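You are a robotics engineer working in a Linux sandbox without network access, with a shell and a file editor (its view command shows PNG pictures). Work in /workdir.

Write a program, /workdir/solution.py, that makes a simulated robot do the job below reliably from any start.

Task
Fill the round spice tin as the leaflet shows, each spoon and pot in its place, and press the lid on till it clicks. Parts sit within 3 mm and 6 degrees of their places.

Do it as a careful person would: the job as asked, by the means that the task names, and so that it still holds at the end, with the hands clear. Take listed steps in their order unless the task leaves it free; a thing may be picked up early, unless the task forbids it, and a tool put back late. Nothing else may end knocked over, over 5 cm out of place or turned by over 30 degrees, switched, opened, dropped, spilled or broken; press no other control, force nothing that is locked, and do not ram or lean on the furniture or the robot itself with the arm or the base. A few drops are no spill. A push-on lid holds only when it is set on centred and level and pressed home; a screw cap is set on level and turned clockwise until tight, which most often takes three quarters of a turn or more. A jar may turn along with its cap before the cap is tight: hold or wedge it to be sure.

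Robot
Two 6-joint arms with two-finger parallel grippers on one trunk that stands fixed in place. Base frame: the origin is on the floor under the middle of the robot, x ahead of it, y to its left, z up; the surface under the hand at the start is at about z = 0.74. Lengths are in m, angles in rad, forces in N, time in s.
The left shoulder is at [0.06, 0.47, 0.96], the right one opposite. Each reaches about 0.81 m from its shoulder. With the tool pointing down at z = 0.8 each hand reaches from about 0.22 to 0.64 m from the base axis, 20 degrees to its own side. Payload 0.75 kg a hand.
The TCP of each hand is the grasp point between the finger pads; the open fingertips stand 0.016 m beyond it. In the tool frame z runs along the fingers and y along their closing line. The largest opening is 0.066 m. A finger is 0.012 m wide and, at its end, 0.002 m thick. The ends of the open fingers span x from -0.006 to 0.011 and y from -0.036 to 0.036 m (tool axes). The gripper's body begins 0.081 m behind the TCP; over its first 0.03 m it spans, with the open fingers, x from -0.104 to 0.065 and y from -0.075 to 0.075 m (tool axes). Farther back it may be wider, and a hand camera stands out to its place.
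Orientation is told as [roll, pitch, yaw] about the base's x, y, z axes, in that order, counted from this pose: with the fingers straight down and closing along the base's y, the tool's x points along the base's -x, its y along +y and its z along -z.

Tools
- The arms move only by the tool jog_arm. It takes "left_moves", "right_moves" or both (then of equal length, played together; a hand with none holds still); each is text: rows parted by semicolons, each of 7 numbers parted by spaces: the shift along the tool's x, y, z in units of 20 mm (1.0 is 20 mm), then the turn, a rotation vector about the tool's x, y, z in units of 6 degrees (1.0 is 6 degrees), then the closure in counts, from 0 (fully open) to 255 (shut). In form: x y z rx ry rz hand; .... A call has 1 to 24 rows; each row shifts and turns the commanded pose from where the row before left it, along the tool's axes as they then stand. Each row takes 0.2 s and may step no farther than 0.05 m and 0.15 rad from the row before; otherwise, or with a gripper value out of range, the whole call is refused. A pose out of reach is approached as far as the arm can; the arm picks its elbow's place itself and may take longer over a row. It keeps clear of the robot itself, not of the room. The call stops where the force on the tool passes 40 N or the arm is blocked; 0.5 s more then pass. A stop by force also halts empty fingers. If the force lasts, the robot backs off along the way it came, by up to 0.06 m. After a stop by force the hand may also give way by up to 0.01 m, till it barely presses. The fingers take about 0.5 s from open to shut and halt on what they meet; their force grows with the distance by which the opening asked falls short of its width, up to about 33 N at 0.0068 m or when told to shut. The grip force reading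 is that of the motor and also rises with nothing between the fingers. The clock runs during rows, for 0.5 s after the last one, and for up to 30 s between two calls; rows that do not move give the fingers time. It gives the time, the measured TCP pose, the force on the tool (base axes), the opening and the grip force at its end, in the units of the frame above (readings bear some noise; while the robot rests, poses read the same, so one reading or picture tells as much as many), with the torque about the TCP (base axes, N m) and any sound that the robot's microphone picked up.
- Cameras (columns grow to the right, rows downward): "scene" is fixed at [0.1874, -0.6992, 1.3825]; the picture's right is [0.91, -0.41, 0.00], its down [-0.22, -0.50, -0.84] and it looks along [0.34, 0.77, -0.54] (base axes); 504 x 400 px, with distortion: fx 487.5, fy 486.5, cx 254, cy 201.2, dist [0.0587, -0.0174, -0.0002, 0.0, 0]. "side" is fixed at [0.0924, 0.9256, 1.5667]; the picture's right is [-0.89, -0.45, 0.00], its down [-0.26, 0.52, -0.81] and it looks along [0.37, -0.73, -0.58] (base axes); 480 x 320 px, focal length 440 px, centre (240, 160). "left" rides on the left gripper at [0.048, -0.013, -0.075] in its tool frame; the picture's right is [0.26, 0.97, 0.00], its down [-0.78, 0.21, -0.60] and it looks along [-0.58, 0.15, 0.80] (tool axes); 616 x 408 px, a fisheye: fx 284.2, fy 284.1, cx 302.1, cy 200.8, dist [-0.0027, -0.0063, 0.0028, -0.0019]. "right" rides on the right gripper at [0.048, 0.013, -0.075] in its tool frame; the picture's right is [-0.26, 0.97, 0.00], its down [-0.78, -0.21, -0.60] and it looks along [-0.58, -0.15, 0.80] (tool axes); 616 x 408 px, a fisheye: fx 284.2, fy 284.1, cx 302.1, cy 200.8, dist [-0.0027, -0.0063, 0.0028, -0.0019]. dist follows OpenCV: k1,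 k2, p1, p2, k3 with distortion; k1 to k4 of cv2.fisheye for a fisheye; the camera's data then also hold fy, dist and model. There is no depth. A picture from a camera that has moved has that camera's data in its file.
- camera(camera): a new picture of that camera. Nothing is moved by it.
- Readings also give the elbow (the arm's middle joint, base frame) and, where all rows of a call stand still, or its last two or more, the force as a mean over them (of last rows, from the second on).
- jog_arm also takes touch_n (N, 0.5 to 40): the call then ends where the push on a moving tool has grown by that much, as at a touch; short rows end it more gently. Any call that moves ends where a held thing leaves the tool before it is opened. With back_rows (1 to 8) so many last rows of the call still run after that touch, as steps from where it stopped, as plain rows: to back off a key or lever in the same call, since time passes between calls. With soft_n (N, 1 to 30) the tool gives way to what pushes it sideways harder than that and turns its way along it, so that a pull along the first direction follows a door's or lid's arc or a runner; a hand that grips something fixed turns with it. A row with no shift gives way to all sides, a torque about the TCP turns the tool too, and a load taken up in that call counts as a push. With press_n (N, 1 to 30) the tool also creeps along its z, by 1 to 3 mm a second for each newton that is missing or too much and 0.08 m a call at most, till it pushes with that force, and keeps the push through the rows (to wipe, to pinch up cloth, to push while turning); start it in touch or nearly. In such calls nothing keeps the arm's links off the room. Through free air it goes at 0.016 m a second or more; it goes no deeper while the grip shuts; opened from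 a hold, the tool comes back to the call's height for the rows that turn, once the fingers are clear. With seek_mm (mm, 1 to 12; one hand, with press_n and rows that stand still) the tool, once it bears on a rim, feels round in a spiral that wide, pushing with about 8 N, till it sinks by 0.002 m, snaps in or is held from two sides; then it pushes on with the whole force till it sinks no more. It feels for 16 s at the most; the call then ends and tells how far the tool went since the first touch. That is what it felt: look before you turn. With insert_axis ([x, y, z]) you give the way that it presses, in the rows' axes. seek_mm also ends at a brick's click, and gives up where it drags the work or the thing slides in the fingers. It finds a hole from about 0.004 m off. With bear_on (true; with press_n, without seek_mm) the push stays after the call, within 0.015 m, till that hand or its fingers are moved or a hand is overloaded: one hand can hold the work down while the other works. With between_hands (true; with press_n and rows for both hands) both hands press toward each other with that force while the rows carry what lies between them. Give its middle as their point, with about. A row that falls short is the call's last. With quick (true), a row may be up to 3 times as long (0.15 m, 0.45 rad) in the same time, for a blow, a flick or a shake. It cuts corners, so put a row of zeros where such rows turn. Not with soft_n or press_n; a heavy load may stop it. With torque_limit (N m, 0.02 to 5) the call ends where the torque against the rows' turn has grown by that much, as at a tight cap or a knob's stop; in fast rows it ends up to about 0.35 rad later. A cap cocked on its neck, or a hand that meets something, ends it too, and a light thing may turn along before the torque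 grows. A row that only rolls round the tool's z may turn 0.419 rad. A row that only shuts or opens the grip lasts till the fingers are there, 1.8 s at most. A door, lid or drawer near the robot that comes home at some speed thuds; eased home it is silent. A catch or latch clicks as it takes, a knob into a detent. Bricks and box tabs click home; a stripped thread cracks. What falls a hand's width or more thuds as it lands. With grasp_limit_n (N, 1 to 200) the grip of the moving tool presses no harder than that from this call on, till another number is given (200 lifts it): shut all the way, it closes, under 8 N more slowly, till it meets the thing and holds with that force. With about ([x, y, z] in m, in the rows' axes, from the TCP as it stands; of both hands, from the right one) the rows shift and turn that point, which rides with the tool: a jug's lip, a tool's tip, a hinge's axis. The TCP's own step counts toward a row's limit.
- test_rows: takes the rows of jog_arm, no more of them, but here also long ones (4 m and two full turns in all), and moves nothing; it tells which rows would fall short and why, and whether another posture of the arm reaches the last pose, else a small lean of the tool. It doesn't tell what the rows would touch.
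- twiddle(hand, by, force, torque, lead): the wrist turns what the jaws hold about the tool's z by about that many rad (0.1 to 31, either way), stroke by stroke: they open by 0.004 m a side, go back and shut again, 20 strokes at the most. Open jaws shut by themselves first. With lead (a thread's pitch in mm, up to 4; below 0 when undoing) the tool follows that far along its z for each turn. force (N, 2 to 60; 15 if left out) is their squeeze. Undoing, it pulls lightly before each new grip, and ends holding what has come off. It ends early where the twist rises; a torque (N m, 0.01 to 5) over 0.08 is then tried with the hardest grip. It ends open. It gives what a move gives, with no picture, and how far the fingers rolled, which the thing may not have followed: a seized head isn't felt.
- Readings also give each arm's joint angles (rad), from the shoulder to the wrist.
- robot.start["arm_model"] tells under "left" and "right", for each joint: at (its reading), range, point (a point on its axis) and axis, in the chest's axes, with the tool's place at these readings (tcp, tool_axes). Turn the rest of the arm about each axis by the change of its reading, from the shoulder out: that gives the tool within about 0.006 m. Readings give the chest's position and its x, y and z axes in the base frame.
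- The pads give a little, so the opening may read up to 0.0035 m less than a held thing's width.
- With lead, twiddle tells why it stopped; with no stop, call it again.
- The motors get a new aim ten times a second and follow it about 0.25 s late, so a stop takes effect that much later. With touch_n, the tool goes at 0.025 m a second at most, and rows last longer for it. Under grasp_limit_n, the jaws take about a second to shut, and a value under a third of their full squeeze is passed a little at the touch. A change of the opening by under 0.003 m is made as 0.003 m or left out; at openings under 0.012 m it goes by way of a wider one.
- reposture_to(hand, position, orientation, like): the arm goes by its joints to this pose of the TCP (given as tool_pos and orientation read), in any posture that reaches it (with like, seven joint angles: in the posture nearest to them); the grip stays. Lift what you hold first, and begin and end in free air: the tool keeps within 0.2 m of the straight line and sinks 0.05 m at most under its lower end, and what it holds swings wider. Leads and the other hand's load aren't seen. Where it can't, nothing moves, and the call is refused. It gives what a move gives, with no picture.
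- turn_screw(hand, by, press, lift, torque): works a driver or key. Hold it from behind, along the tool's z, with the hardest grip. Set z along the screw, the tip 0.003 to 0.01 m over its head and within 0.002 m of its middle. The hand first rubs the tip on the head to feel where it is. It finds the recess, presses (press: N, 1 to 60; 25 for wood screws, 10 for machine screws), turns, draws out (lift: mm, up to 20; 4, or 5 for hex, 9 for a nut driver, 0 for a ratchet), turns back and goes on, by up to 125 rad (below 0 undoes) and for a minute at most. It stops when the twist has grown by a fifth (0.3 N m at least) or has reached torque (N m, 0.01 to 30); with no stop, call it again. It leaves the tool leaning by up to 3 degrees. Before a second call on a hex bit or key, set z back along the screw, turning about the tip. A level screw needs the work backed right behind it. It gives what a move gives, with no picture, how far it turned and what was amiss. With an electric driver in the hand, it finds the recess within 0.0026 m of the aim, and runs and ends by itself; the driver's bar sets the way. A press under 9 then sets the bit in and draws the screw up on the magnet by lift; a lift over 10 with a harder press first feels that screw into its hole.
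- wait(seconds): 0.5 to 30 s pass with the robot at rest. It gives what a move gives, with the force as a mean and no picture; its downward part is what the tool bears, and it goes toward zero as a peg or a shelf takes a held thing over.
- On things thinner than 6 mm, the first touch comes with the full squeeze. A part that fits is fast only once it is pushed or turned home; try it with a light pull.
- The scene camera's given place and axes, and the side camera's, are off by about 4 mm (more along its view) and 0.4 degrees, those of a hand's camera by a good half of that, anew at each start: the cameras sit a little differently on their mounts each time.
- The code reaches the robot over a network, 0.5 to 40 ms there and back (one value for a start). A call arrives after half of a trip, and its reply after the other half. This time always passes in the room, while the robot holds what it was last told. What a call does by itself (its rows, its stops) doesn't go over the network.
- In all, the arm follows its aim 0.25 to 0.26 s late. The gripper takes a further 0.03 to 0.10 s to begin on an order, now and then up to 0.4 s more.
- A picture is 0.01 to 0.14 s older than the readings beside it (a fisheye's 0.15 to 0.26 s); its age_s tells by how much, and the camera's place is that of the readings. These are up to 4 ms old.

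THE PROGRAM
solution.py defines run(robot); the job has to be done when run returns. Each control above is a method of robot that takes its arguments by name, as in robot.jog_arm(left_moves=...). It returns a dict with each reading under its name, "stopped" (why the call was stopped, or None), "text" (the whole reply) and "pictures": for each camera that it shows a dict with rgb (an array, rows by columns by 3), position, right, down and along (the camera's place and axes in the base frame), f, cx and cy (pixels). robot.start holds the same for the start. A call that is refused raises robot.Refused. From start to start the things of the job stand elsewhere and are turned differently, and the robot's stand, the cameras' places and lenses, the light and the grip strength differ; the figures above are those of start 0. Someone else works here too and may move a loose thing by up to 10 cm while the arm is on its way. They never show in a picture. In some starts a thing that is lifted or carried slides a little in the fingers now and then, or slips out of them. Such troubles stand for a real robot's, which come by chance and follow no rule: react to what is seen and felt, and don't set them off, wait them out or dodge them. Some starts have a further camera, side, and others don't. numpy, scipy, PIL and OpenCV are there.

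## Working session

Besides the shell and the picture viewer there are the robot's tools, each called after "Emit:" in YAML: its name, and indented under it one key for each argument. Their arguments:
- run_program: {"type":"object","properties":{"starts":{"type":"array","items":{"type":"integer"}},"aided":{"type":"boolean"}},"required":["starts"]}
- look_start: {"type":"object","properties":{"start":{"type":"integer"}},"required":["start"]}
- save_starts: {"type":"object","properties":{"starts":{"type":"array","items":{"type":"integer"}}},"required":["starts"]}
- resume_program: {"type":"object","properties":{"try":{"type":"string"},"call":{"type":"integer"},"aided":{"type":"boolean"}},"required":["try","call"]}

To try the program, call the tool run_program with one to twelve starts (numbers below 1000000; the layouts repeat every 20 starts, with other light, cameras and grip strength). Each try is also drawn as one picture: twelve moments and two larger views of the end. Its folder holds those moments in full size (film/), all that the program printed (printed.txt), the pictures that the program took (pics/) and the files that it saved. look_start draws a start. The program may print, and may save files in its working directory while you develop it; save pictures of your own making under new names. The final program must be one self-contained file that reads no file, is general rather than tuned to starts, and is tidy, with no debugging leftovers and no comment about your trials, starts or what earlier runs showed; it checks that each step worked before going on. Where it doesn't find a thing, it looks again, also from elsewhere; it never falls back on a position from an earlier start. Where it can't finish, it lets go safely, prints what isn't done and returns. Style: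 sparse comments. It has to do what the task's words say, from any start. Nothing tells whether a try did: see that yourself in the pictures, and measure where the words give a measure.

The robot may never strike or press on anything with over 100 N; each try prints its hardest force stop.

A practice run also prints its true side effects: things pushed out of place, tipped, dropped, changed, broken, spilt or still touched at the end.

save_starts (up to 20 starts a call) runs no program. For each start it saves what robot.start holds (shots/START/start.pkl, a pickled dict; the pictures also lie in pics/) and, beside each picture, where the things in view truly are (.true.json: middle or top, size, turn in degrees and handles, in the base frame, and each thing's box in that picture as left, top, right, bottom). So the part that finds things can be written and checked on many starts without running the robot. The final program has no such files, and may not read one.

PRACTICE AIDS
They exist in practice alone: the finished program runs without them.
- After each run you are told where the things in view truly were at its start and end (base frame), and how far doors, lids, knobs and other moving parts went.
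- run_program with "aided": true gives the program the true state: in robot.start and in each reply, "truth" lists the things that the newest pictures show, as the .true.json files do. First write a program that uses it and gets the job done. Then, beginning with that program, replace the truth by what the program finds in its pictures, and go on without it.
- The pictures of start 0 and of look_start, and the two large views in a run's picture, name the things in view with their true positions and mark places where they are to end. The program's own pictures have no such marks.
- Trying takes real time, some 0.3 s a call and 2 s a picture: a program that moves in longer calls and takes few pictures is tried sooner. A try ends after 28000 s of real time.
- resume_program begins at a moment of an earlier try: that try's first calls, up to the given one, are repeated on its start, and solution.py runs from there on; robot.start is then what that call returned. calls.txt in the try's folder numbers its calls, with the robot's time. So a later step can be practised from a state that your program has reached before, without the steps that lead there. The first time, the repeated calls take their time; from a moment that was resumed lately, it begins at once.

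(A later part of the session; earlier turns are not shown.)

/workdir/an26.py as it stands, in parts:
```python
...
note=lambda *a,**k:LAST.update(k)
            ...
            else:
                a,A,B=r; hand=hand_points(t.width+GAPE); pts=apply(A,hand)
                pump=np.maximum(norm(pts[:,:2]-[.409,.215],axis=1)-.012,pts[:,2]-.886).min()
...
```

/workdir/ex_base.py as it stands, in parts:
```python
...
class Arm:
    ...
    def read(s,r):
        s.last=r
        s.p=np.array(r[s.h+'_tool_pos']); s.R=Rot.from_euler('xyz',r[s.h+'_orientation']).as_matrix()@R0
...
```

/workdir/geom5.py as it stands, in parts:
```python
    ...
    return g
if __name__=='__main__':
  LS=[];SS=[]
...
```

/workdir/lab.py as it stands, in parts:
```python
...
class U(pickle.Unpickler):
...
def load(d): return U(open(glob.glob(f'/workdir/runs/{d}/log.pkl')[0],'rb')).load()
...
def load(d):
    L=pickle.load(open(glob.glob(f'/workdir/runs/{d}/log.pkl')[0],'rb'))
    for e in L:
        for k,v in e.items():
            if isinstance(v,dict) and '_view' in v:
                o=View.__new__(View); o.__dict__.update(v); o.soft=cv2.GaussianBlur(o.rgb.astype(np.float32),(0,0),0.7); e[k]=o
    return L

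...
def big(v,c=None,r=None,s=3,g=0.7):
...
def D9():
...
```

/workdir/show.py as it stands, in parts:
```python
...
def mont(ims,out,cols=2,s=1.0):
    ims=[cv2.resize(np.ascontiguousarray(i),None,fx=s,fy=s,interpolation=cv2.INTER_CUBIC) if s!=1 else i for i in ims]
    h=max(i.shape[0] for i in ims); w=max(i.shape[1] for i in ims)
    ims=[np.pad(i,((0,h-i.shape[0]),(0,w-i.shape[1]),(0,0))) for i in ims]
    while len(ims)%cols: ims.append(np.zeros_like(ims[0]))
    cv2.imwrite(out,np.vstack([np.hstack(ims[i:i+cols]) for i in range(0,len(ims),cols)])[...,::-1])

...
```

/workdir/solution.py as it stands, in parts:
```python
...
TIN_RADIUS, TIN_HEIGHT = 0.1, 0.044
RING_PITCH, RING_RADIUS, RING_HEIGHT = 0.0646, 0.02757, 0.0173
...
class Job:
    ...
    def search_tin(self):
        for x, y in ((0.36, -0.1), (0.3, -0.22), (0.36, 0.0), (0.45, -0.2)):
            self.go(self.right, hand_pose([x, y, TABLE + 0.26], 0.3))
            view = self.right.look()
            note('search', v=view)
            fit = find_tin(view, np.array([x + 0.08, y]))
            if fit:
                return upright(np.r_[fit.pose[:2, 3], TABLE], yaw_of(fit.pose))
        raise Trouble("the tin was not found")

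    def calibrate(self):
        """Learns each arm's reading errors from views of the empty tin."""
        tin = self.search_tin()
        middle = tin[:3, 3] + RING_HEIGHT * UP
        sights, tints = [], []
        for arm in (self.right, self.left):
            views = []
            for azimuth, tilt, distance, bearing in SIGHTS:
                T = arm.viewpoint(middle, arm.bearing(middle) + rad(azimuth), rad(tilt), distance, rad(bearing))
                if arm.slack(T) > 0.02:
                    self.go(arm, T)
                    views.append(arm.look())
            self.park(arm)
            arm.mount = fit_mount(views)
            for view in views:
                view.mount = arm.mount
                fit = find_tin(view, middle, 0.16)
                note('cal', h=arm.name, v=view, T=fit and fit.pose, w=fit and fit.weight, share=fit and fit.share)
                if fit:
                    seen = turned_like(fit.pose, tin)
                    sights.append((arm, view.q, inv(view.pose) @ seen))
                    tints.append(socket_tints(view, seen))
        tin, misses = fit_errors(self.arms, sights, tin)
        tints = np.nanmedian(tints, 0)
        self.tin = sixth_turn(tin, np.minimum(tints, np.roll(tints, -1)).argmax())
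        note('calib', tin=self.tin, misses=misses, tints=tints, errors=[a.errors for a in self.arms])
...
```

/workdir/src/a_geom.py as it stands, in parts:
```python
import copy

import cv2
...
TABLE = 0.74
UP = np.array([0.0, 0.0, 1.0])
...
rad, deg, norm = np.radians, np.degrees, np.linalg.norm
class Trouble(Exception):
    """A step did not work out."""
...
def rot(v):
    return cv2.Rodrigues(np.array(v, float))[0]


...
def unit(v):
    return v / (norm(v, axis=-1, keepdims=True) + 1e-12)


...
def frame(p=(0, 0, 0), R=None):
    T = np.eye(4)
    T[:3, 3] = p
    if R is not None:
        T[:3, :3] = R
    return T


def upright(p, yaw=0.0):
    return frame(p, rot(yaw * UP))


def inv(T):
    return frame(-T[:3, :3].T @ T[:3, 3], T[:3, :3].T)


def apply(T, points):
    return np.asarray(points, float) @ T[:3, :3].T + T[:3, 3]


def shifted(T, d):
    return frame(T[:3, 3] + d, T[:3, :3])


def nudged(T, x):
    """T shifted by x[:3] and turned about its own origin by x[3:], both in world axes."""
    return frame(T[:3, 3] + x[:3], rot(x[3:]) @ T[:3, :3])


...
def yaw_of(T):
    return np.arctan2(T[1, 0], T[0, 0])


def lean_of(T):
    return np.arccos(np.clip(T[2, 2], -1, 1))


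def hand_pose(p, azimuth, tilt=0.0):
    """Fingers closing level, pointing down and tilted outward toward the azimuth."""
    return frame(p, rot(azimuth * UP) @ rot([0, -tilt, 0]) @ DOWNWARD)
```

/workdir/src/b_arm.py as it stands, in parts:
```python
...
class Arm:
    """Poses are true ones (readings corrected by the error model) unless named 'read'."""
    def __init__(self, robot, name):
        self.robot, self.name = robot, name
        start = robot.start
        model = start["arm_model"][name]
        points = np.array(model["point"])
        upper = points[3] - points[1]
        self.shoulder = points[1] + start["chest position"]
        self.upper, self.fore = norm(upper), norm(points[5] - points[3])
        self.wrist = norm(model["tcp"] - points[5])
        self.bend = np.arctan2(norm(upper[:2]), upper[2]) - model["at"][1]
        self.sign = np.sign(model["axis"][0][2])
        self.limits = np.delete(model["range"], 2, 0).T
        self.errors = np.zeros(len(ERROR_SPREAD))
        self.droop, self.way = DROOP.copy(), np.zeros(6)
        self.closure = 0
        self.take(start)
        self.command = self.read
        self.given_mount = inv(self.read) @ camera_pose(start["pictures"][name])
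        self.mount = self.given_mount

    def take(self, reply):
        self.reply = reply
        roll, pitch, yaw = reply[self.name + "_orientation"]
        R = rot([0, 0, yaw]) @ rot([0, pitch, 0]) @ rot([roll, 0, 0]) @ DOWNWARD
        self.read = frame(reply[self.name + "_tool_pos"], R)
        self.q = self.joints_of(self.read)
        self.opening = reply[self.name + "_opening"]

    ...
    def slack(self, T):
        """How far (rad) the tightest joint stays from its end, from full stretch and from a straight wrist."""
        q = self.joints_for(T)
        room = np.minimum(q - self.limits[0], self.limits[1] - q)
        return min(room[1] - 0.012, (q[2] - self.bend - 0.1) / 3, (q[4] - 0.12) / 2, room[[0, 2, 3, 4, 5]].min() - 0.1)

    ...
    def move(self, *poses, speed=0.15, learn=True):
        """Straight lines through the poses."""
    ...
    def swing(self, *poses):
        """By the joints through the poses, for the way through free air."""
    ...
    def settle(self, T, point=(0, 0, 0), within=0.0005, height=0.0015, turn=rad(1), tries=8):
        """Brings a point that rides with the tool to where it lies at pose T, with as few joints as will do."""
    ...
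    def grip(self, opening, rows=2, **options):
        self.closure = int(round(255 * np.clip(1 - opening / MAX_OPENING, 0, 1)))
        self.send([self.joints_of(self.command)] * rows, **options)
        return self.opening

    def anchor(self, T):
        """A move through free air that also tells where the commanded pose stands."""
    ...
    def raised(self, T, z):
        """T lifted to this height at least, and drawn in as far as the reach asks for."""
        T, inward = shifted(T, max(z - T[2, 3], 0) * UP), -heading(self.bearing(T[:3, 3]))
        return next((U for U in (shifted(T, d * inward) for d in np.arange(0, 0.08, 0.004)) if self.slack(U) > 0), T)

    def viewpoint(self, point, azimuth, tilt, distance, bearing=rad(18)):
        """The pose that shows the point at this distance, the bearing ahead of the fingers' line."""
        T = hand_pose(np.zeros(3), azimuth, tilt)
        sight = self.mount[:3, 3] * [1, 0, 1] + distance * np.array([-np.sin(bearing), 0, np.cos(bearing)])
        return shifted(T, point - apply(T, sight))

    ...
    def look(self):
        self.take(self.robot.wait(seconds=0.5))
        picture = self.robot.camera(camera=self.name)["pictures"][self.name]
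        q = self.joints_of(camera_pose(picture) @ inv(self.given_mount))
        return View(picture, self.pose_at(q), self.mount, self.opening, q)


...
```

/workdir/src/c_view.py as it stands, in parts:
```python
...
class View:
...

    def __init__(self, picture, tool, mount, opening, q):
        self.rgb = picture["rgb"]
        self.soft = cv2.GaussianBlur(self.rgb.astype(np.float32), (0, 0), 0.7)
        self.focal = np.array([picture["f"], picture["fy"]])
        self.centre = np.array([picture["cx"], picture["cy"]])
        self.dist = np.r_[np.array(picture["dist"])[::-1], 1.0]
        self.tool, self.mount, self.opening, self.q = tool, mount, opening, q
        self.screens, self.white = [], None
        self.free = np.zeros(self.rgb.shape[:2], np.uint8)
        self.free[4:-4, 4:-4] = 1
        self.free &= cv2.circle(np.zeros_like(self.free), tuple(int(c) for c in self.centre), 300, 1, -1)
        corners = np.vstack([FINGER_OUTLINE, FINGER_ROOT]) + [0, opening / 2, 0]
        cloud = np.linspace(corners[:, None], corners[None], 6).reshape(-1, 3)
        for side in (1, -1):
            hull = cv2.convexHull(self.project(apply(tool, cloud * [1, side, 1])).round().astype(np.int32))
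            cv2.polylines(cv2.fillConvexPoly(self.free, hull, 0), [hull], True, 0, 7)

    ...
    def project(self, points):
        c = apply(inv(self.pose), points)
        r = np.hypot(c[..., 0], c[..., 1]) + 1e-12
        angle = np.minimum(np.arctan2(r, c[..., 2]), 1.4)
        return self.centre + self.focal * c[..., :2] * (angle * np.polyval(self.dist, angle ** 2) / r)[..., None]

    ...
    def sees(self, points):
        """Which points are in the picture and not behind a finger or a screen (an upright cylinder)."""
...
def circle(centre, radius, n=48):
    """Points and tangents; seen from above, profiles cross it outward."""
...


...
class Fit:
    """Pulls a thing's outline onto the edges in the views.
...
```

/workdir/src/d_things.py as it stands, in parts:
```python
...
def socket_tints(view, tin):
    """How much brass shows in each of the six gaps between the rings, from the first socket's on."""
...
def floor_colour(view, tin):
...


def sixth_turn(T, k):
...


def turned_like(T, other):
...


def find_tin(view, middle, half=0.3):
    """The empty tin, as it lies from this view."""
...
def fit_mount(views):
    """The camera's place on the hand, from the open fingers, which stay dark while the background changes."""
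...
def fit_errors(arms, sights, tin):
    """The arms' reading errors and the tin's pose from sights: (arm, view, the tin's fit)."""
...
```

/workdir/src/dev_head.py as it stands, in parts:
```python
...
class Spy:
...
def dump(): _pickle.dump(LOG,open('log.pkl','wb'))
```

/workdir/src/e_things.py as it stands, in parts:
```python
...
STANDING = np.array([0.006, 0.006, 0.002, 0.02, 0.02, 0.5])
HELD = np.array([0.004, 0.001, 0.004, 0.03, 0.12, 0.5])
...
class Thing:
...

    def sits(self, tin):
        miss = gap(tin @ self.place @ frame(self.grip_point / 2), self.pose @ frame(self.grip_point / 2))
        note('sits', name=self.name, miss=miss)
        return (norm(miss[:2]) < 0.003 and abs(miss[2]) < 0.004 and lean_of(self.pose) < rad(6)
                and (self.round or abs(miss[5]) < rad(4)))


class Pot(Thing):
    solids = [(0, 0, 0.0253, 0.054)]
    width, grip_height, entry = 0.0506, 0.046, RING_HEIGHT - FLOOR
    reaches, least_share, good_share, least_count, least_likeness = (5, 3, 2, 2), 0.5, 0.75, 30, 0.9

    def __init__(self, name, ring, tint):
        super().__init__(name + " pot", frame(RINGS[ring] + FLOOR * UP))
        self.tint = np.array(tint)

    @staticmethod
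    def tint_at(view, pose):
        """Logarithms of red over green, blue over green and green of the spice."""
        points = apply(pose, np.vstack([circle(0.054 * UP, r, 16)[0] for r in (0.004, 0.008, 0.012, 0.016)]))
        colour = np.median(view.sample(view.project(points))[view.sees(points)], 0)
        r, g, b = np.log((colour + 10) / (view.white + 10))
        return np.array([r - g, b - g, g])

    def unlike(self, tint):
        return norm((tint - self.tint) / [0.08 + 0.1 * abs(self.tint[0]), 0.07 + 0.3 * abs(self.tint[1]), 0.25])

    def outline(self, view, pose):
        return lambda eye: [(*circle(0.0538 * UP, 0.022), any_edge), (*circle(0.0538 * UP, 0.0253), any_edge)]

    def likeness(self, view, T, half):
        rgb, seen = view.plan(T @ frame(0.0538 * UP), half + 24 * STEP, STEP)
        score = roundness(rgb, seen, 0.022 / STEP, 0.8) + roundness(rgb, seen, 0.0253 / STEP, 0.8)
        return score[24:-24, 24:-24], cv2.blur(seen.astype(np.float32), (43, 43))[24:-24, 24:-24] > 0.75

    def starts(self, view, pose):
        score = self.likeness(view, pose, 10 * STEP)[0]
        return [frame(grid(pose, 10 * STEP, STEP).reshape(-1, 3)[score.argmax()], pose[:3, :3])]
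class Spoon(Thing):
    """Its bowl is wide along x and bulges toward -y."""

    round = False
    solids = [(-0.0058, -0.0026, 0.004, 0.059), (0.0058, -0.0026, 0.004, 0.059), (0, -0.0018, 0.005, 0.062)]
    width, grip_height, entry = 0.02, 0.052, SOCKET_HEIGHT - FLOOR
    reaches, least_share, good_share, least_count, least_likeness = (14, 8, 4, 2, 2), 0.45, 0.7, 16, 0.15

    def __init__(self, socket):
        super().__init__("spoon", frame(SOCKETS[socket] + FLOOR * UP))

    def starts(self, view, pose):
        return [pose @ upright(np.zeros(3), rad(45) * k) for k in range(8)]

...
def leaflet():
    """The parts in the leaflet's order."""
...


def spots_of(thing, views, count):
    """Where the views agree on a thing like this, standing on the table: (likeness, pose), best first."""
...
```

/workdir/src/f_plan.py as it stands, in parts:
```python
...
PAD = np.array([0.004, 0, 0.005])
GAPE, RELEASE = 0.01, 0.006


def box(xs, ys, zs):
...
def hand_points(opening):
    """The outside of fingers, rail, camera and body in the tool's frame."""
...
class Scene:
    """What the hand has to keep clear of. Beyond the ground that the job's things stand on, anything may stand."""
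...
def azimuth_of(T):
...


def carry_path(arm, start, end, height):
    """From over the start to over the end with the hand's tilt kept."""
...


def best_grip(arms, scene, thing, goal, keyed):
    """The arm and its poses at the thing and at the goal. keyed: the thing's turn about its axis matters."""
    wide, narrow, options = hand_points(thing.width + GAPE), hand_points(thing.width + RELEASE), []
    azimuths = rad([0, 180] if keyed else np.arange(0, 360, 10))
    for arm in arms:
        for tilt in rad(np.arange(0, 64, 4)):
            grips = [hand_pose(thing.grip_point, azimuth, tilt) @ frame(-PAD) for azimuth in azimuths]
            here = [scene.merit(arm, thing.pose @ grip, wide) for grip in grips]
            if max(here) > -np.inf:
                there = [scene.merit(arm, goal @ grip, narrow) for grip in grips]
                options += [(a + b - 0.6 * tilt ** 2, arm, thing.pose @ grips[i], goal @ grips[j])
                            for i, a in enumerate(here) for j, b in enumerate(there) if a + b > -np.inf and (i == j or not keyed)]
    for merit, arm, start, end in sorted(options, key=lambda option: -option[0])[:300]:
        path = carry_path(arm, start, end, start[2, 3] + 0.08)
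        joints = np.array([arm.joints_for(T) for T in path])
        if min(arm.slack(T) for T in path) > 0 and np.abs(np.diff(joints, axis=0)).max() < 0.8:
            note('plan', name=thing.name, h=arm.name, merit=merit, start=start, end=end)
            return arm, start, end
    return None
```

```bash
cd /workdir && python3 - <<'E'
s=open('src/f_plan.py').read()
s=s.replace("wide, narrow, options = hand_points(thing.width + GAPE), hand_points(thing.width + RELEASE), []","width, options = thing.thickness if keyed else thing.width, []\n    wide, narrow = hand_points(width + GAPE), hand_points(width + RELEASE)")
s=s.replace("return arm, start, end\n","return Plan(arm, start, end, width, keyed)\n")
s=s.replace("GAPE, RELEASE = 0.01, 0.006\n","GAPE, RELEASE = 0.01, 0.006\nPlan = collections.namedtuple(\"Plan\", \"arm start end width keyed\")\n")
open('src/f_plan.py','w').write(s)
s=open('src/e_things.py').read()
s=s.replace("width, grip_height, entry = 0.02, 0.052,","width, thickness, grip_height, entry = 0.02, 0.009, 0.052,")
open('src/e_things.py','w').write(s)
s=open('src/a_geom.py').read()
s=s.replace("import copy\n","import collections\nimport copy\n")
open('src/a_geom.py','w').write(s)
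s=open('src/b_arm.py').read()
s=s.replace("        self.mount = self.given_mount\n","        self.mount, self.white = self.given_mount, None\n").replace("self.mount, self.opening, q)","self.mount, self.opening, q, self.white)")
open('src/b_arm.py','w').write(s)
s=open('src/c_view.py').read()
s=s.replace("opening, q):","opening, q, white):").replace("self.screens, self.white = [], None","self.screens, self.white = [], white")
open('src/c_view.py','w').write(s)
E
sed -i 's/a,A,B=r;/a,A,B=r[:3];/' an26.py
cat > src/g_job.py <<'E'


# ---------------------------------------------------------------- the job

FREE_HEIGHT, CLEAR_HEIGHT, HOVER = TABLE + 0.21, TABLE + 0.085, 0.035
# Calibration views: azimuth from the shoulder's bearing, tilt, distance, bearing in the picture (degrees, m).
SIGHTS = [(0, 0, 0.21, 18), (0, 30, 0.2, 18), (45, 28, 0.22, 15), (75, 0, 0.24, 26), (0, -15, 0.22, 20), (0, 10, 0.33, 28),
          (-75, 0, 0.24, 26), (-45, 28, 0.22, 15), (0, 42, 0.22, 15), (-30, 8, 0.27, 33), (30, 8, 0.27, 33)]
# Spots that a survey looks at, for the left hand and mirrored for the right.
SURVEY = [(0.34, 0.13), (0.36, -0.04), (0.52, -0.02), (0.5, 0.13), (0.67, 0.11)]


class Job:
    def __init__(self, robot):
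        self.robot = robot
        self.left, self.right = self.arms = [Arm(robot, name) for name in ("left", "right")]
        self.things = leaflet()
        self.lid = self.things[-1]
        self.tin, self.working, self.ground = None, None, []

    # moving

    def travel(self, arm, T):
        way = [arm.raised(U, FREE_HEIGHT) for U in (arm.pose, T) if U[2, 3] < FREE_HEIGHT - 0.02]
        arm.swing(*way, T)

    def park(self, arm):
        side = np.sign(arm.shoulder[1])
        self.travel(arm, hand_pose([0.33, 0.33 * side, TABLE + 0.3], -0.5 * side))
        self.working = None

    def go(self, arm, T):
        if self.working not in (None, arm):
            self.park(self.working)
        self.working = arm
        self.travel(arm, T)

    def wake(self):
        for arm in self.arms:
            arm.anchor(shifted(arm.read, 0.02 * UP))
            self.park(arm)

    def look_at(self, arm, point, distance=0.27, aside=0.0):
        """A view of the point from as steep as the arm can."""
        for tilt in rad(np.arange(0, 45, 5)):
            T = arm.viewpoint(point, arm.bearing(point) + aside, tilt, distance)
            if arm.slack(T) > 0.03:
                self.go(arm, T)
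                return arm.look()
        return None

    # seeing

    def search_tin(self):
        for x, y in ((0.42, -0.1), (0.35, -0.24), (0.42, 0.05), (0.58, -0.15)):
            point = np.array([x, y, TABLE])
            view = self.look_at(self.right, point, 0.33)
            fit = view and find_tin(view, point)
            if fit:
                return upright(np.r_[fit.pose[:2, 3], TABLE], yaw_of(fit.pose))
        raise Trouble("the tin was not found")

    def calibrate(self):
        """Learns each arm's reading errors from views of the empty tin."""
        tin = self.search_tin()
        middle = tin[:3, 3] + RING_HEIGHT * UP
        sights, tints = [], []
        for arm in (self.right, self.left):
            views, colours = [], []
            for azimuth, tilt, distance, bearing in SIGHTS:
                T = arm.viewpoint(middle, arm.bearing(middle) + rad(azimuth), rad(tilt), distance, rad(bearing))
                if arm.slack(T) > 0.02:
                    arm.swing(T) if views else self.go(arm, T)
                    views.append(arm.look())
            arm.mount = fit_mount(views)
            for view in views:
                view.mount = arm.mount
                fit = find_tin(view, middle, 0.16)
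                note('cal', h=arm.name, v=view, T=fit and fit.pose, w=fit and fit.weight, share=fit and fit.share)
                if fit:
                    fit.pose = turned_like(fit.pose, tin)
                    sights.append((arm, view, fit))
                    tints.append(socket_tints(view, fit.pose))
                    colours.append(floor_colour(view, fit.pose))
            if len(colours) < 4:
                raise Trouble("the %s hand had too few views of the tin" % arm.name)
            arm.white = np.median(colours, 0)
        tin, misses = fit_errors(self.arms, sights, tin)
        tints = np.nanmedian(tints, 0)
        self.tin = sixth_turn(tin, np.minimum(tints, np.roll(tints, -1)).argmax())
        self.ground += list(circle(self.tin[:3, 3], TIN_RADIUS, 16)[0])
        note('calib', tin=self.tin, misses=misses, tints=tints, errors=[a.errors for a in self.arms])

    def survey(self):
        """Finds everything that is not yet in its place."""
        views = []
        for arm in sorted(self.arms, key=lambda arm: arm is not self.working):
            views += [self.look_at(arm, np.array([x, y * np.sign(arm.shoulder[1]), TABLE + 0.04])) for x, y in SURVEY]
        views = [view for view in views if view]
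        for v in views: note('survey', v=v)
        loose = [thing for thing in self.things if not thing.seated]
        taken = [thing.pose[:2, 3] for thing in self.things if thing.seated]
        for kind in (Spoon, Pot, Lid):
            things = [thing for thing in loose if isinstance(thing, kind)]
            if not things:
                continue
            spots = [(score, T) for score, T in spots_of(things[0], views, 14) if all(norm(T[:2, 3] - p) > 0.015 for p in taken)]
            for thing, pose in zip(things, kind.assign(things, spots, views)):
                thing.pose = pose
                if pose is not None:
                    self.ground += list(circle(pose[:3, 3], thing.solids[0][2] + 0.005, 16)[0])
        note('found', poses={t.name + str(i): t.pose for i, t in enumerate(self.things)})

    def see_tin(self, view):
        """The tin as this view has it."""
        view.screens = [(apply(thing.pose, [x, y, top]), radius + 0.001)
                        for thing in self.things if thing.pose is not None for x, y, radius, top in thing.solids[-1:]]
        fit = Fit([view], tin_outline, self.tin, [0.004, 0.004, 0.003, 0.01, 0.01, 0.02], (8, 5, 3, 2, 2))
        view.screens = []
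        note('tin', v=view, T=fit.pose, share=fit.share, count=fit.count)
        if fit.share < 0.4 or fit.count < 25:
            raise Trouble("the tin is not where it was")
        return fit.pose

    def see_standing(self, view, thing):
        fit = thing.fit(view, [shifted(thing.pose, dz * UP) for dz in (0, 0.004, -0.004)], STANDING)
        if not fit:
            raise Trouble("the %s is not where it was" % thing.name)
        thing.pose = fit.pose

    def see_held(self, arm, thing, held):
        """The view and the thing's pose in the tool's frame."""
        view = arm.look()
        pose, axes = view.tool @ held, rot(azimuth_of(view.tool) * UP)
        at = frame(thing.grip_point)
        guesses = [nudged(pose @ at, np.r_[slide * UP, pitch * axes[:, 1]]) @ inv(at)
                   for pitch in rad([0, 6, -6, 14, -14]) for slide in (0, -0.004, 0.004, -0.008)]
        fit = thing.fit(view, guesses, HELD, axes) if arm.opening > 0.002 else None
        if not fit:
            raise Trouble("the %s is not in the hand" % thing.name)
        thing.pose = fit.pose
        return view, inv(view.tool) @ fit.pose

    # handling

    def pick(self, thing, plan):
        """Returns the thing's pose in the tool's frame."""
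        arm, before = plan.arm, thing.pose

        def grip_pose():
            if plan.keyed:
                return upright(apply(thing.pose, thing.grip_point), yaw_of(thing.pose) - yaw_of(before)) @ frame(-apply(before, thing.grip_point)) @ plan.start
            return shifted(plan.start, apply(thing.pose, thing.grip_point) - apply(before, thing.grip_point))

        self.go(arm, shifted(plan.start, HOVER * UP))
        arm.grip(plan.width + GAPE)
        self.see_standing(arm.look(), thing)
        arm.settle(shifted(grip_pose(), 0.025 * UP), PAD, within=0.001, height=0.003, turn=rad(2))
        arm.move(grip_pose(), speed=0.06)
        self.see_standing(arm.look(), thing)
        arm.settle(grip_pose(), PAD, within=0.001, turn=rad(2), tries=4)
        held = inv(arm.pose) @ thing.pose
        arm.grip(0, rows=5)
        note('gripped', name=thing.name, opening=arm.opening, held=held)
        if not 0.002 < arm.opening < plan.width + 0.003:
            raise Trouble("the %s was not gripped" % thing.name)
        return shifted(held, [0, -apply(held, thing.grip_point)[1], 0])

    def put(self, thing, plan, held, place):
        arm = plan.arm

        def aim(tin, height):
            goal = tin @ place
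            yaw = yaw_of(goal) if plan.keyed else yaw_of(plan.end @ held)
            return upright(goal[:3, 3] + height * UP, yaw) @ inv(held)

        arm.move(shifted(arm.pose, 0.025 * UP), speed=0.06)
        arm.move(*carry_path(arm, arm.pose, plan.end, CLEAR_HEIGHT + thing.grip_height))
        view, held = self.see_held(arm, thing, held)
        tin = self.see_tin(view)
        arm.move(aim(tin, thing.entry + 0.005), speed=0.08)
        for _ in range(3):
            view, held = self.see_held(arm, thing, held)
            note('tin2', T=self.see_tin(view), T0=tin)
            arm.settle(aim(tin, thing.entry + 0.004), held[:3, 3], turn=rad(1.5))
            arm.move(aim(tin, 0.001), speed=0.04, learn=False)
            view, held = self.see_held(arm, thing, held)
            miss = thing.pose[:3, 3] - (tin @ place)[:3, 3]
            note('down', name=thing.name, miss=miss, lean=lean_of(thing.pose))
            if miss[2] < 0.5 * thing.entry and norm(miss[:2]) < 0.004:
                break
            arm.move(aim(tin, thing.entry + 0.006), speed=0.05, learn=False)
        else:
            raise Trouble("the %s did not go in" % thing.name)
        arm.grip(arm.opening + RELEASE + 0.002, rows=4)
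        arm.move(shifted(arm.pose, HOVER * UP), speed=0.06)
        thing.pose = upright((tin @ place)[:3, 3], yaw_of(thing.pose))
        view = arm.look()
        self.see_standing(view, thing)
        thing.seated = thing.sits(self.see_tin(view))

    def step(self, thing):
        """One move of the thing toward its place."""
        scene = Scene(self.tin, [other for other in self.things if other is not thing], self.ground)
        ways = [(thing.place, False)]
        if isinstance(thing, Spoon):
            ways = [(thing.place, True)] if norm(thing.pose[:2, 3] - self.tin[:2, 3]) < TIN_RADIUS else ways + [(self.things[1].place, False)]
        for place, keyed in ways:
            plan = best_grip(self.arms, scene, thing, self.tin @ place, keyed)
            if plan:
                return self.put(thing, plan, self.pick(thing, plan), place)
        raise Trouble("no grip was found for the %s" % thing.name)
E
python3 - <<'E'
s=open('/workdir/src/e_things.py').read()
s=s.replace('''    def sits(self''','''    @staticmethod
    def assign(things, spots, views):
        """A pose or None for each of these things of one kind."""
        poses = []
        for _, T in spots:
            nearest = sorted(views, key=lambda view: norm(view.eye - T[:3, 3]) + (not view.sees(apply(T, [things[0].grip_point]))[0]))
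            fit = next(filter(None, (things[0].fit(view, [T], STANDING) for view in nearest[:3])), None)
            if fit:
                poses.append(upright(np.r_[fit.pose[:2, 3], T[2, 3]], yaw_of(fit.pose)))
            if len(poses) == len(things):
                break
        return poses + [None] * len(things)

    def sits(self''')
s=s.replace('''    def outline(self, view, pose):
        return lambda eye: [(*circle(0.0538''','''    @staticmethod
    def assign(things, spots, views):
        costs = np.full((len(things), len(spots) + len(things)), 4.0)
        for j, (score, T) in enumerate(spots):
            top = T[:3, 3] + 0.054 * UP
            tints = [Pot.tint_at(view, T) for view in views
                     if unit(view.eye - top)[2] > 0.6 and view.sees(circle(top, 0.02, 12)[0]).mean() > 0.5]
            costs[:, j] = [pot.unlike(np.median(tints, 0)) + 4 * max(1.3 - score, 0) if tints else 9 for pot in things]
        note('costs', costs=costs, spots=spots)
        return [spots[j][1] if j < len(spots) else None for j in linear_sum_assignment(costs)[1]]

    def outline(self, view, pose):
        return lambda eye: [(*circle(0.0538''')
open('/workdir/src/e_things.py','w').write(s)
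E
cat > ex6.py <<'E'
def run(robot):
    robot=Spy(robot); j=Job(robot)
    try:
        j.wake(); j.calibrate(); j.survey()
        print([t.name for t in j.things if t.pose is None])
        for t in j.things[:-1]:
            for k in range(4):
                if t.seated: break
                j.step(t); print(t.name,t.seated,robot.n,round(robot.t))
        j.park(j.working)
    finally: dump()
E
sh mk.sh ex6.py
cat > an27.py <<'E'
from lab import *
import lab,time
lab.note=lambda *a,**k:0
for s,(W,tr,T0) in D9().items():
    V=[v for k,h,v in W if k in('survey','high')]
    for v in V: v.white=np.array([90,92,88.])
    th=leaflet()
    for kind in (Spoon,Pot,Lid):
        t0=time.time(); things=[t for t in th if isinstance(t,kind)]; sp=spots_of(things[0],V,14); P=kind.assign(things,sp,V)
        print(s,kind.__name__,np.array([a for a,b in sp]),round(time.time()-t0,1))
        print('   ',[None if p is None else round(min(norm(p[:2,3]-x['centre'][:2]) for n in tr if n.endswith(t.name) for x in tr[n])*1e3,1) for t,p in zip(things,P)])
E
python3 an27.py
```

```text
0 Spoon [0.28 0.28 0.24] 1.3
    [np.float64(3.9), np.float64(4.1)]
0 Pot [1.65 1.57 1.48 1.43 1.37 1.35 1.2  0.92 0.92] 2.6
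    [np.float64(2.3), np.float64(1.6), np.float64(2.9), np.float64(3.0), np.float64(2.5), np.float64(1.1), np.float64(5.2)]
0 Lid [1.08 0.8  0.56] 2.6
    [np.float64(2.6)]
5 Spoon [0.27 0.26] 1.2
    [np.float64(2.8), np.float64(1.2)]
5 Pot [1.6  1.53 1.42 1.37 1.36 1.34 1.32 1.06 1.   0.92] 2.6
    [np.float64(0.3), np.float64(0.8), np.float64(2.6), np.float64(0.8), np.float64(1.3), np.float64(1.6), np.float64(1.9)]
5 Lid [1.17 0.72] 2.6
    [np.float64(2.9)]
9 Spoon [0.26 0.26 0.24 0.2 ] 1.2
    [np.float64(5.0), np.float64(6.4)]
9 Pot [1.59 1.57 1.55 1.53 1.42 1.4  1.29 0.92 0.92 0.9 ] 2.6
    [np.float64(2.8), np.float64(0.8), np.float64(2.5), np.float64(2.0), np.float64(3.1), np.float64(2.0), np.float64(4.1)]
9 Lid [1.12 0.84] 2.4
    [np.float64(2.1)]
```

Emit:
run_program:
  starts: [0]
  aided: true

```text
start 0: the program crashed; ended at 157 s after 108 calls; force stops 0; side effects: sx spoon1 is still touched; picture: runs/010_start0/film.png
truly, at the start (base frame, m): spice tin middle [0.422, -0.116, 0.762], turned -85.0 degrees; salt pot middle [0.403, 0.117, 0.767], turned 82.0 degrees; chilli pot middle [0.502, 0.047, 0.767], turned 90.0 degrees; turmeric pot middle [0.304, 0.123, 0.767], turned 108.0 degrees; cardamom pot middle [0.294, 0.043, 0.767], turned 87.0 degrees; cumin pot middle [0.556, 0.143, 0.767], turned 91.0 degrees; pepper pot middle [0.403, 0.04, 0.767], turned 110.0 degrees; coriander pot middle [0.486, 0.147, 0.767], turned 85.0 degrees; spice spoon middle [0.65, 0.121, 0.779], turned -86.0 degrees; spice spoon middle [0.655, 0.051, 0.779], turned -86.0 degrees; spice tin lid middle [0.668, -0.134, 0.772], turned 91.0 degrees; mister pump middle [0.409, 0.215, 0.817], turned -90.0 degrees; mister cap middle [0.33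, 0.225, 0.765], turned 90.0 degrees; spray button middle [0.33, 0.288, 0.756], turned -90.0 degrees; mister bottle middle [0.39, 0.362, 0.81], turned -90.0 degrees; mister collar middle [0.41, 0.28, 0.76], turned 90.0 degrees
truly, at the end (base frame, m): spice tin middle [0.422, -0.116, 0.762], turned -85.0 degrees; salt pot middle [0.403, 0.117, 0.767], turned 82.0 degrees; chilli pot middle [0.502, 0.047, 0.767], turned 90.0 degrees; turmeric pot middle [0.304, 0.123, 0.767], turned 108.0 degrees; cardamom pot middle [0.294, 0.043, 0.767], turned 87.0 degrees; cumin pot middle [0.556, 0.143, 0.767], turned 91.0 degrees; pepper pot middle [0.403, 0.04, 0.767], turned 110.0 degrees; coriander pot middle [0.486, 0.147, 0.767], turned 85.0 degrees; spice spoon middle [0.649, 0.123, 0.779], turned -87.0 degrees; spice spoon middle [0.387, -0.189, 0.847], turned -147.0 degrees; spice tin lid middle [0.668, -0.134, 0.772], turned 91.0 degrees; kulfi cone middle [0.426, -0.319, 0.764], turned -90.0 degrees; cone lid middle [0.317, -0.33, 0.75], turned 90.0 degrees; cone rest middle [0.425, -0.355, 0.746], turned -90.0 degrees; kulfi cone middle [0.426, -0.391, 0.764], turned -90.0 degrees; kulfi cone middle [0.568, -0.319, 0.764], turned -90.0 degrees
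[]
Traceback (most recent call last):
  File "solution.py", line 1128, in run
    j.step(t); print(t.name,t.seated,robot.n,round(robot.t))
    ~~~~~~^^^
  File "solution.py", line 1118, in step
    return self.put(thing, plan, self.pick(thing, plan), place)
           ~~~~~~~~^^^^^^^^^^^^^^^^^^^^^^^^^^^^^^^^^^^^^^^^^^^^
  File "solution.py", line 1087, in put
    tin = self.see_tin(view)
  File "solution.py", line 1029, in see_tin
    raise Trouble("the tin is not where it was")
<run_path>.Trouble: the tin is not where it was
```

```bash
cd /workdir && cat > lv.py <<'E'
# usage: lv.py run [text from to] | [pic i j k ...]
from lab import *
import lab
lab.note=lambda *a,**k:0
def txt(L,a=0,b=10**9,calls=False):
    n=0; np.set_printoptions(precision=1)
    for i,e in enumerate(L):
        t=e['tag']
        if t=='call': n=e['n']
        if not a<=i<b: continue
        P=lambda T:'%s yaw %.0f lean %.1f'%(T[:3,3]*1e3,deg(yaw_of(T)),deg(lean_of(T)))
        if t=='call':
            r=e['r']
            if calls or r.get('stopped') or 'sound' in r.get('text','').lower() or 'hear' in r.get('text',''):
                h='left' if 'left_moves' in e['kw'] else 'right'
                print(i,'#',n,e['name'],h,round(r.get('time',0),1),r.get('stopped'),np.array(r.get(h+'_tool_pos',0))*1e3,np.array(r.get(h+'_force',0)),r.get(h+'_opening'),[r[k] for k in r if 'sound' in k])
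        elif t=='fit': print(i,'#',n,'fit',e['name'],'%.2f/%d n%d'%(e['share'],e['count'],e['n']),P(e['T']),'d',(e['T'][:3,3]-e['guess'][:3,3])*1e3)
        elif t=='tin': print(i,'#',n,'tin','%.2f/%d'%(e['share'],e['count']),P(e['T']))
        elif t=='plan': print(i,'#',n,'PLAN',e['name'],e['h'],'merit %.1f tilt %.0f az %.0f -> %.0f'%(e['merit'],deg(np.arccos(-e['start'][2,2])),deg(azimuth_of(e['start'])),deg(azimuth_of(e['end']))))
        elif t=='gripped': print(i,'#',n,'gripped',e['opening'])
        elif t=='down': print(i,'#',n,'down',e['miss']*1e3,'lean %.1f'%deg(e['lean']))
        elif t=='sits': print(i,'#',n,'SITS',e['name'],e['miss'][:3]*1e3,deg(e['miss'][3:]))
        elif t=='calib': print(i,'#',n,'calib',P(e['tin']),np.abs(e['misses']).mean(0))
        elif t=='msg': print(i,'#',n,'MSG',e['text'])
def pic(L,idx,out='v/a.png',cols=3):
    ims=[]
    for i in idx:
        e=L[i]; v=e['v']
        if e['tag']=='fit':
            th=[t for t in leaflet() if t.name==e['name']][0]; T=e['T']
            r={'spoon':(77,51),'lid':(308,204)}.get(th.name,(154,102)); im,d=big(v,v.project(apply(T,th.grip_point*(.65 if th.name=='spoon' else 1))),r,308/r[0],.75); O=th.outline(v,T)
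        else: im,d=big(v,s=1,g=.75); T=e.get('T'); O=tin_outline
        if T is not None:
            for p,_,_ in O(apply(inv(T),v.eye)):
                if len(p): d(v.project(apply(T,p)),(255,0,255),1)
        cv2.putText(im,str(i),(5,20),0,.7,(255,255,0),2); ims.append(im)
    mont(ims,out,min(cols,len(ims)))
if __name__=='__main__':
    L=load(sys.argv[1]); m=sys.argv[2] if len(sys.argv)>2 else 't'; a=[int(x) for x in sys.argv[3:]]
    if m=='p': pic(L,a)
    else: txt(L,*a,calls=m=='c')
E
python3 lv.py 010_start0; python3 - <<'E'
from lab import *
L=load('010_start0'); r=[e for e in L if e['tag']=='call'][-3]['r']; print(r.keys()); print(r['text'])
E
```

```text
77 # 59 calib [ 427.9 -114.6  740. ] yaw -85 lean 0.0 [0.3 0.3 0.7 0.5 0.4 0.3]
119 # 90 fit spoon 0.94/51 n8 [661.8  53.4 748. ] yaw -94 lean 0.6 d [3.  0.6 0. ]
120 # 90 fit spoon 0.49/24 n8 [651.5 125.  748. ] yaw -88 lean 0.3 d [-0.1  1.4  0. ]
122 # 90 fit lid 0.66/158 n1 [ 673.4 -132.6  739.6] yaw 0 lean 0.2 d [ 2.6  0.6 -0.4]
124 # 90 PLAN spoon left merit -2.9 tilt 56 az -14 -> -75
130 # 95 fit spoon 0.83/45 n8 [658.1  53.9 747.4] yaw -85 lean 0.3 d [-3.7  0.5 -0.6]
134 # 98 fit spoon 0.75/42 n8 [657.8  53.6 747.3] yaw -85 lean 0.6 d [-0.2 -0.3 -0.1]
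140 # 103 gripped 0.017
146 # 108 fit spoon 0.73/27 n8 [ 390.7 -183.6  815.7] yaw -139 lean 0.5 d [ 0.1  2.2 -0.7]
147 # 108 tin 0.46/21 [ 426.  -115.   741.6] yaw -85 lean 0.3
dict_keys(['stopped', 'text', 'time', 'left_tool_pos', 'left_orientation', 'left_force', 'left_ft_torque', 'left_opening', 'left_gripper_force', 'left_joint angles', 'left_elbow', 'right_tool_pos', 'right_orientation', 'right_force', 'right_ft_torque', 'right_opening', 'right_gripper_force', 'right_joint angles', 'right_elbow', "left joints allow a turn about the tool's z of", 'chest position', 'chest axes', 'truth', 'pictures'])
time: 156.4
left_tool_pos: [0.3944, -0.1769, 0.8804]
left_orientation: [-0.15, -0.964, -1.164]
left_force: [-8.2, 11.8, 2.0]
left_ft_torque: [-0.11, -0.14, 0.16]
left_opening: 0.017
left_gripper_force: 32.8
left_joint angles: [1.021, 0.979, 0.0, 0.876, 0.686, 0.428, -0.726]
left_elbow: [0.2072, 0.229, 1.0779]
right_tool_pos: [0.3229, -0.3374, 1.0474]
right_orientation: [-0.031, 0.021, 0.522]
right_force: [1.9, 1.4, -0.2]
right_ft_torque: [0.02, -0.05, -0.01]
right_opening: 0.0659
right_gripper_force: 0.0
right_joint angles: [0.489, -0.199, 0.0, 1.833, -0.031, 1.529, -0.033]
right_elbow: [0.059, -0.4699, 1.2658]
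left joints allow a turn about the tool's z of: [2.269, -3.665]
chest position: [-0.0, -0.0001, 0.9601]
chest axes: [[1.0, 0.0, 0.0], [0.0, 1.0, 0.0], [0.0, 0.0, 1.0]]
```

```bash
cd /workdir && python3 lv.py 010_start0 p 119 120 130 134 146 147
```

```text
(no output)
```

View /workdir/v/a.png

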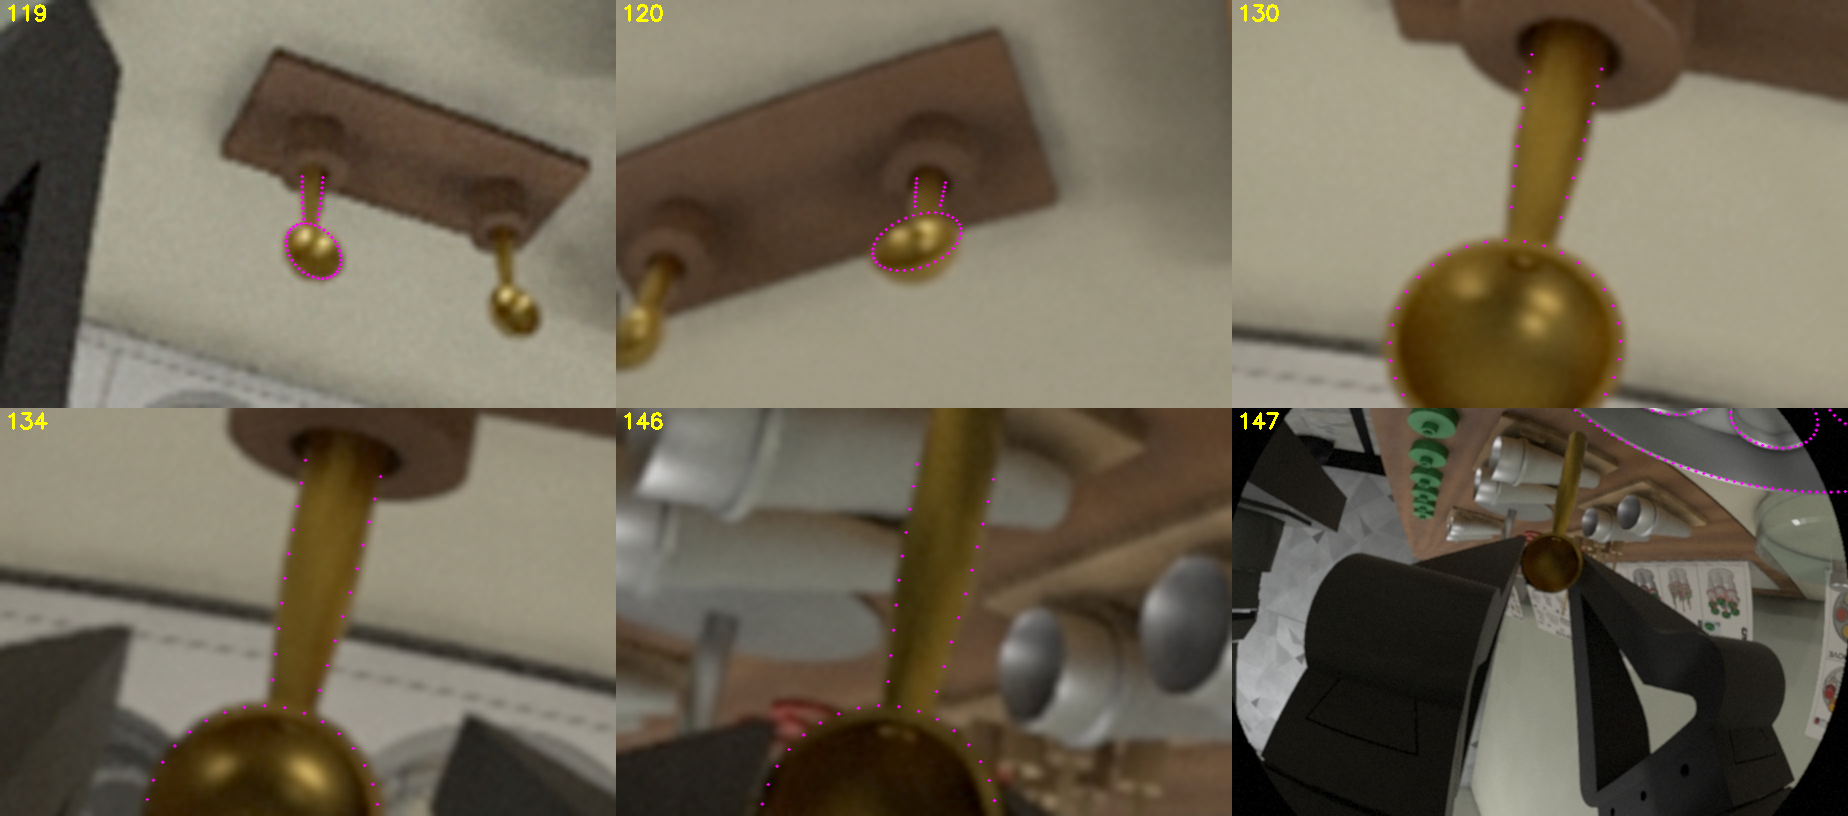

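```bash
cd /workdir && cat > an28.py <<'E'
from lab import *
L=load('010_start0'); ims=[]
for i in (130,134,146):
    v=L[i]['v']; T=L[i]['T']; im,d=big(v,v.project(apply(T,[0,0,.034])),(60,105),4.5,.7); ims.append(im)
mont(ims,'v/a.png',3)
E
python3 an28.py
```

```text
(no output)
```

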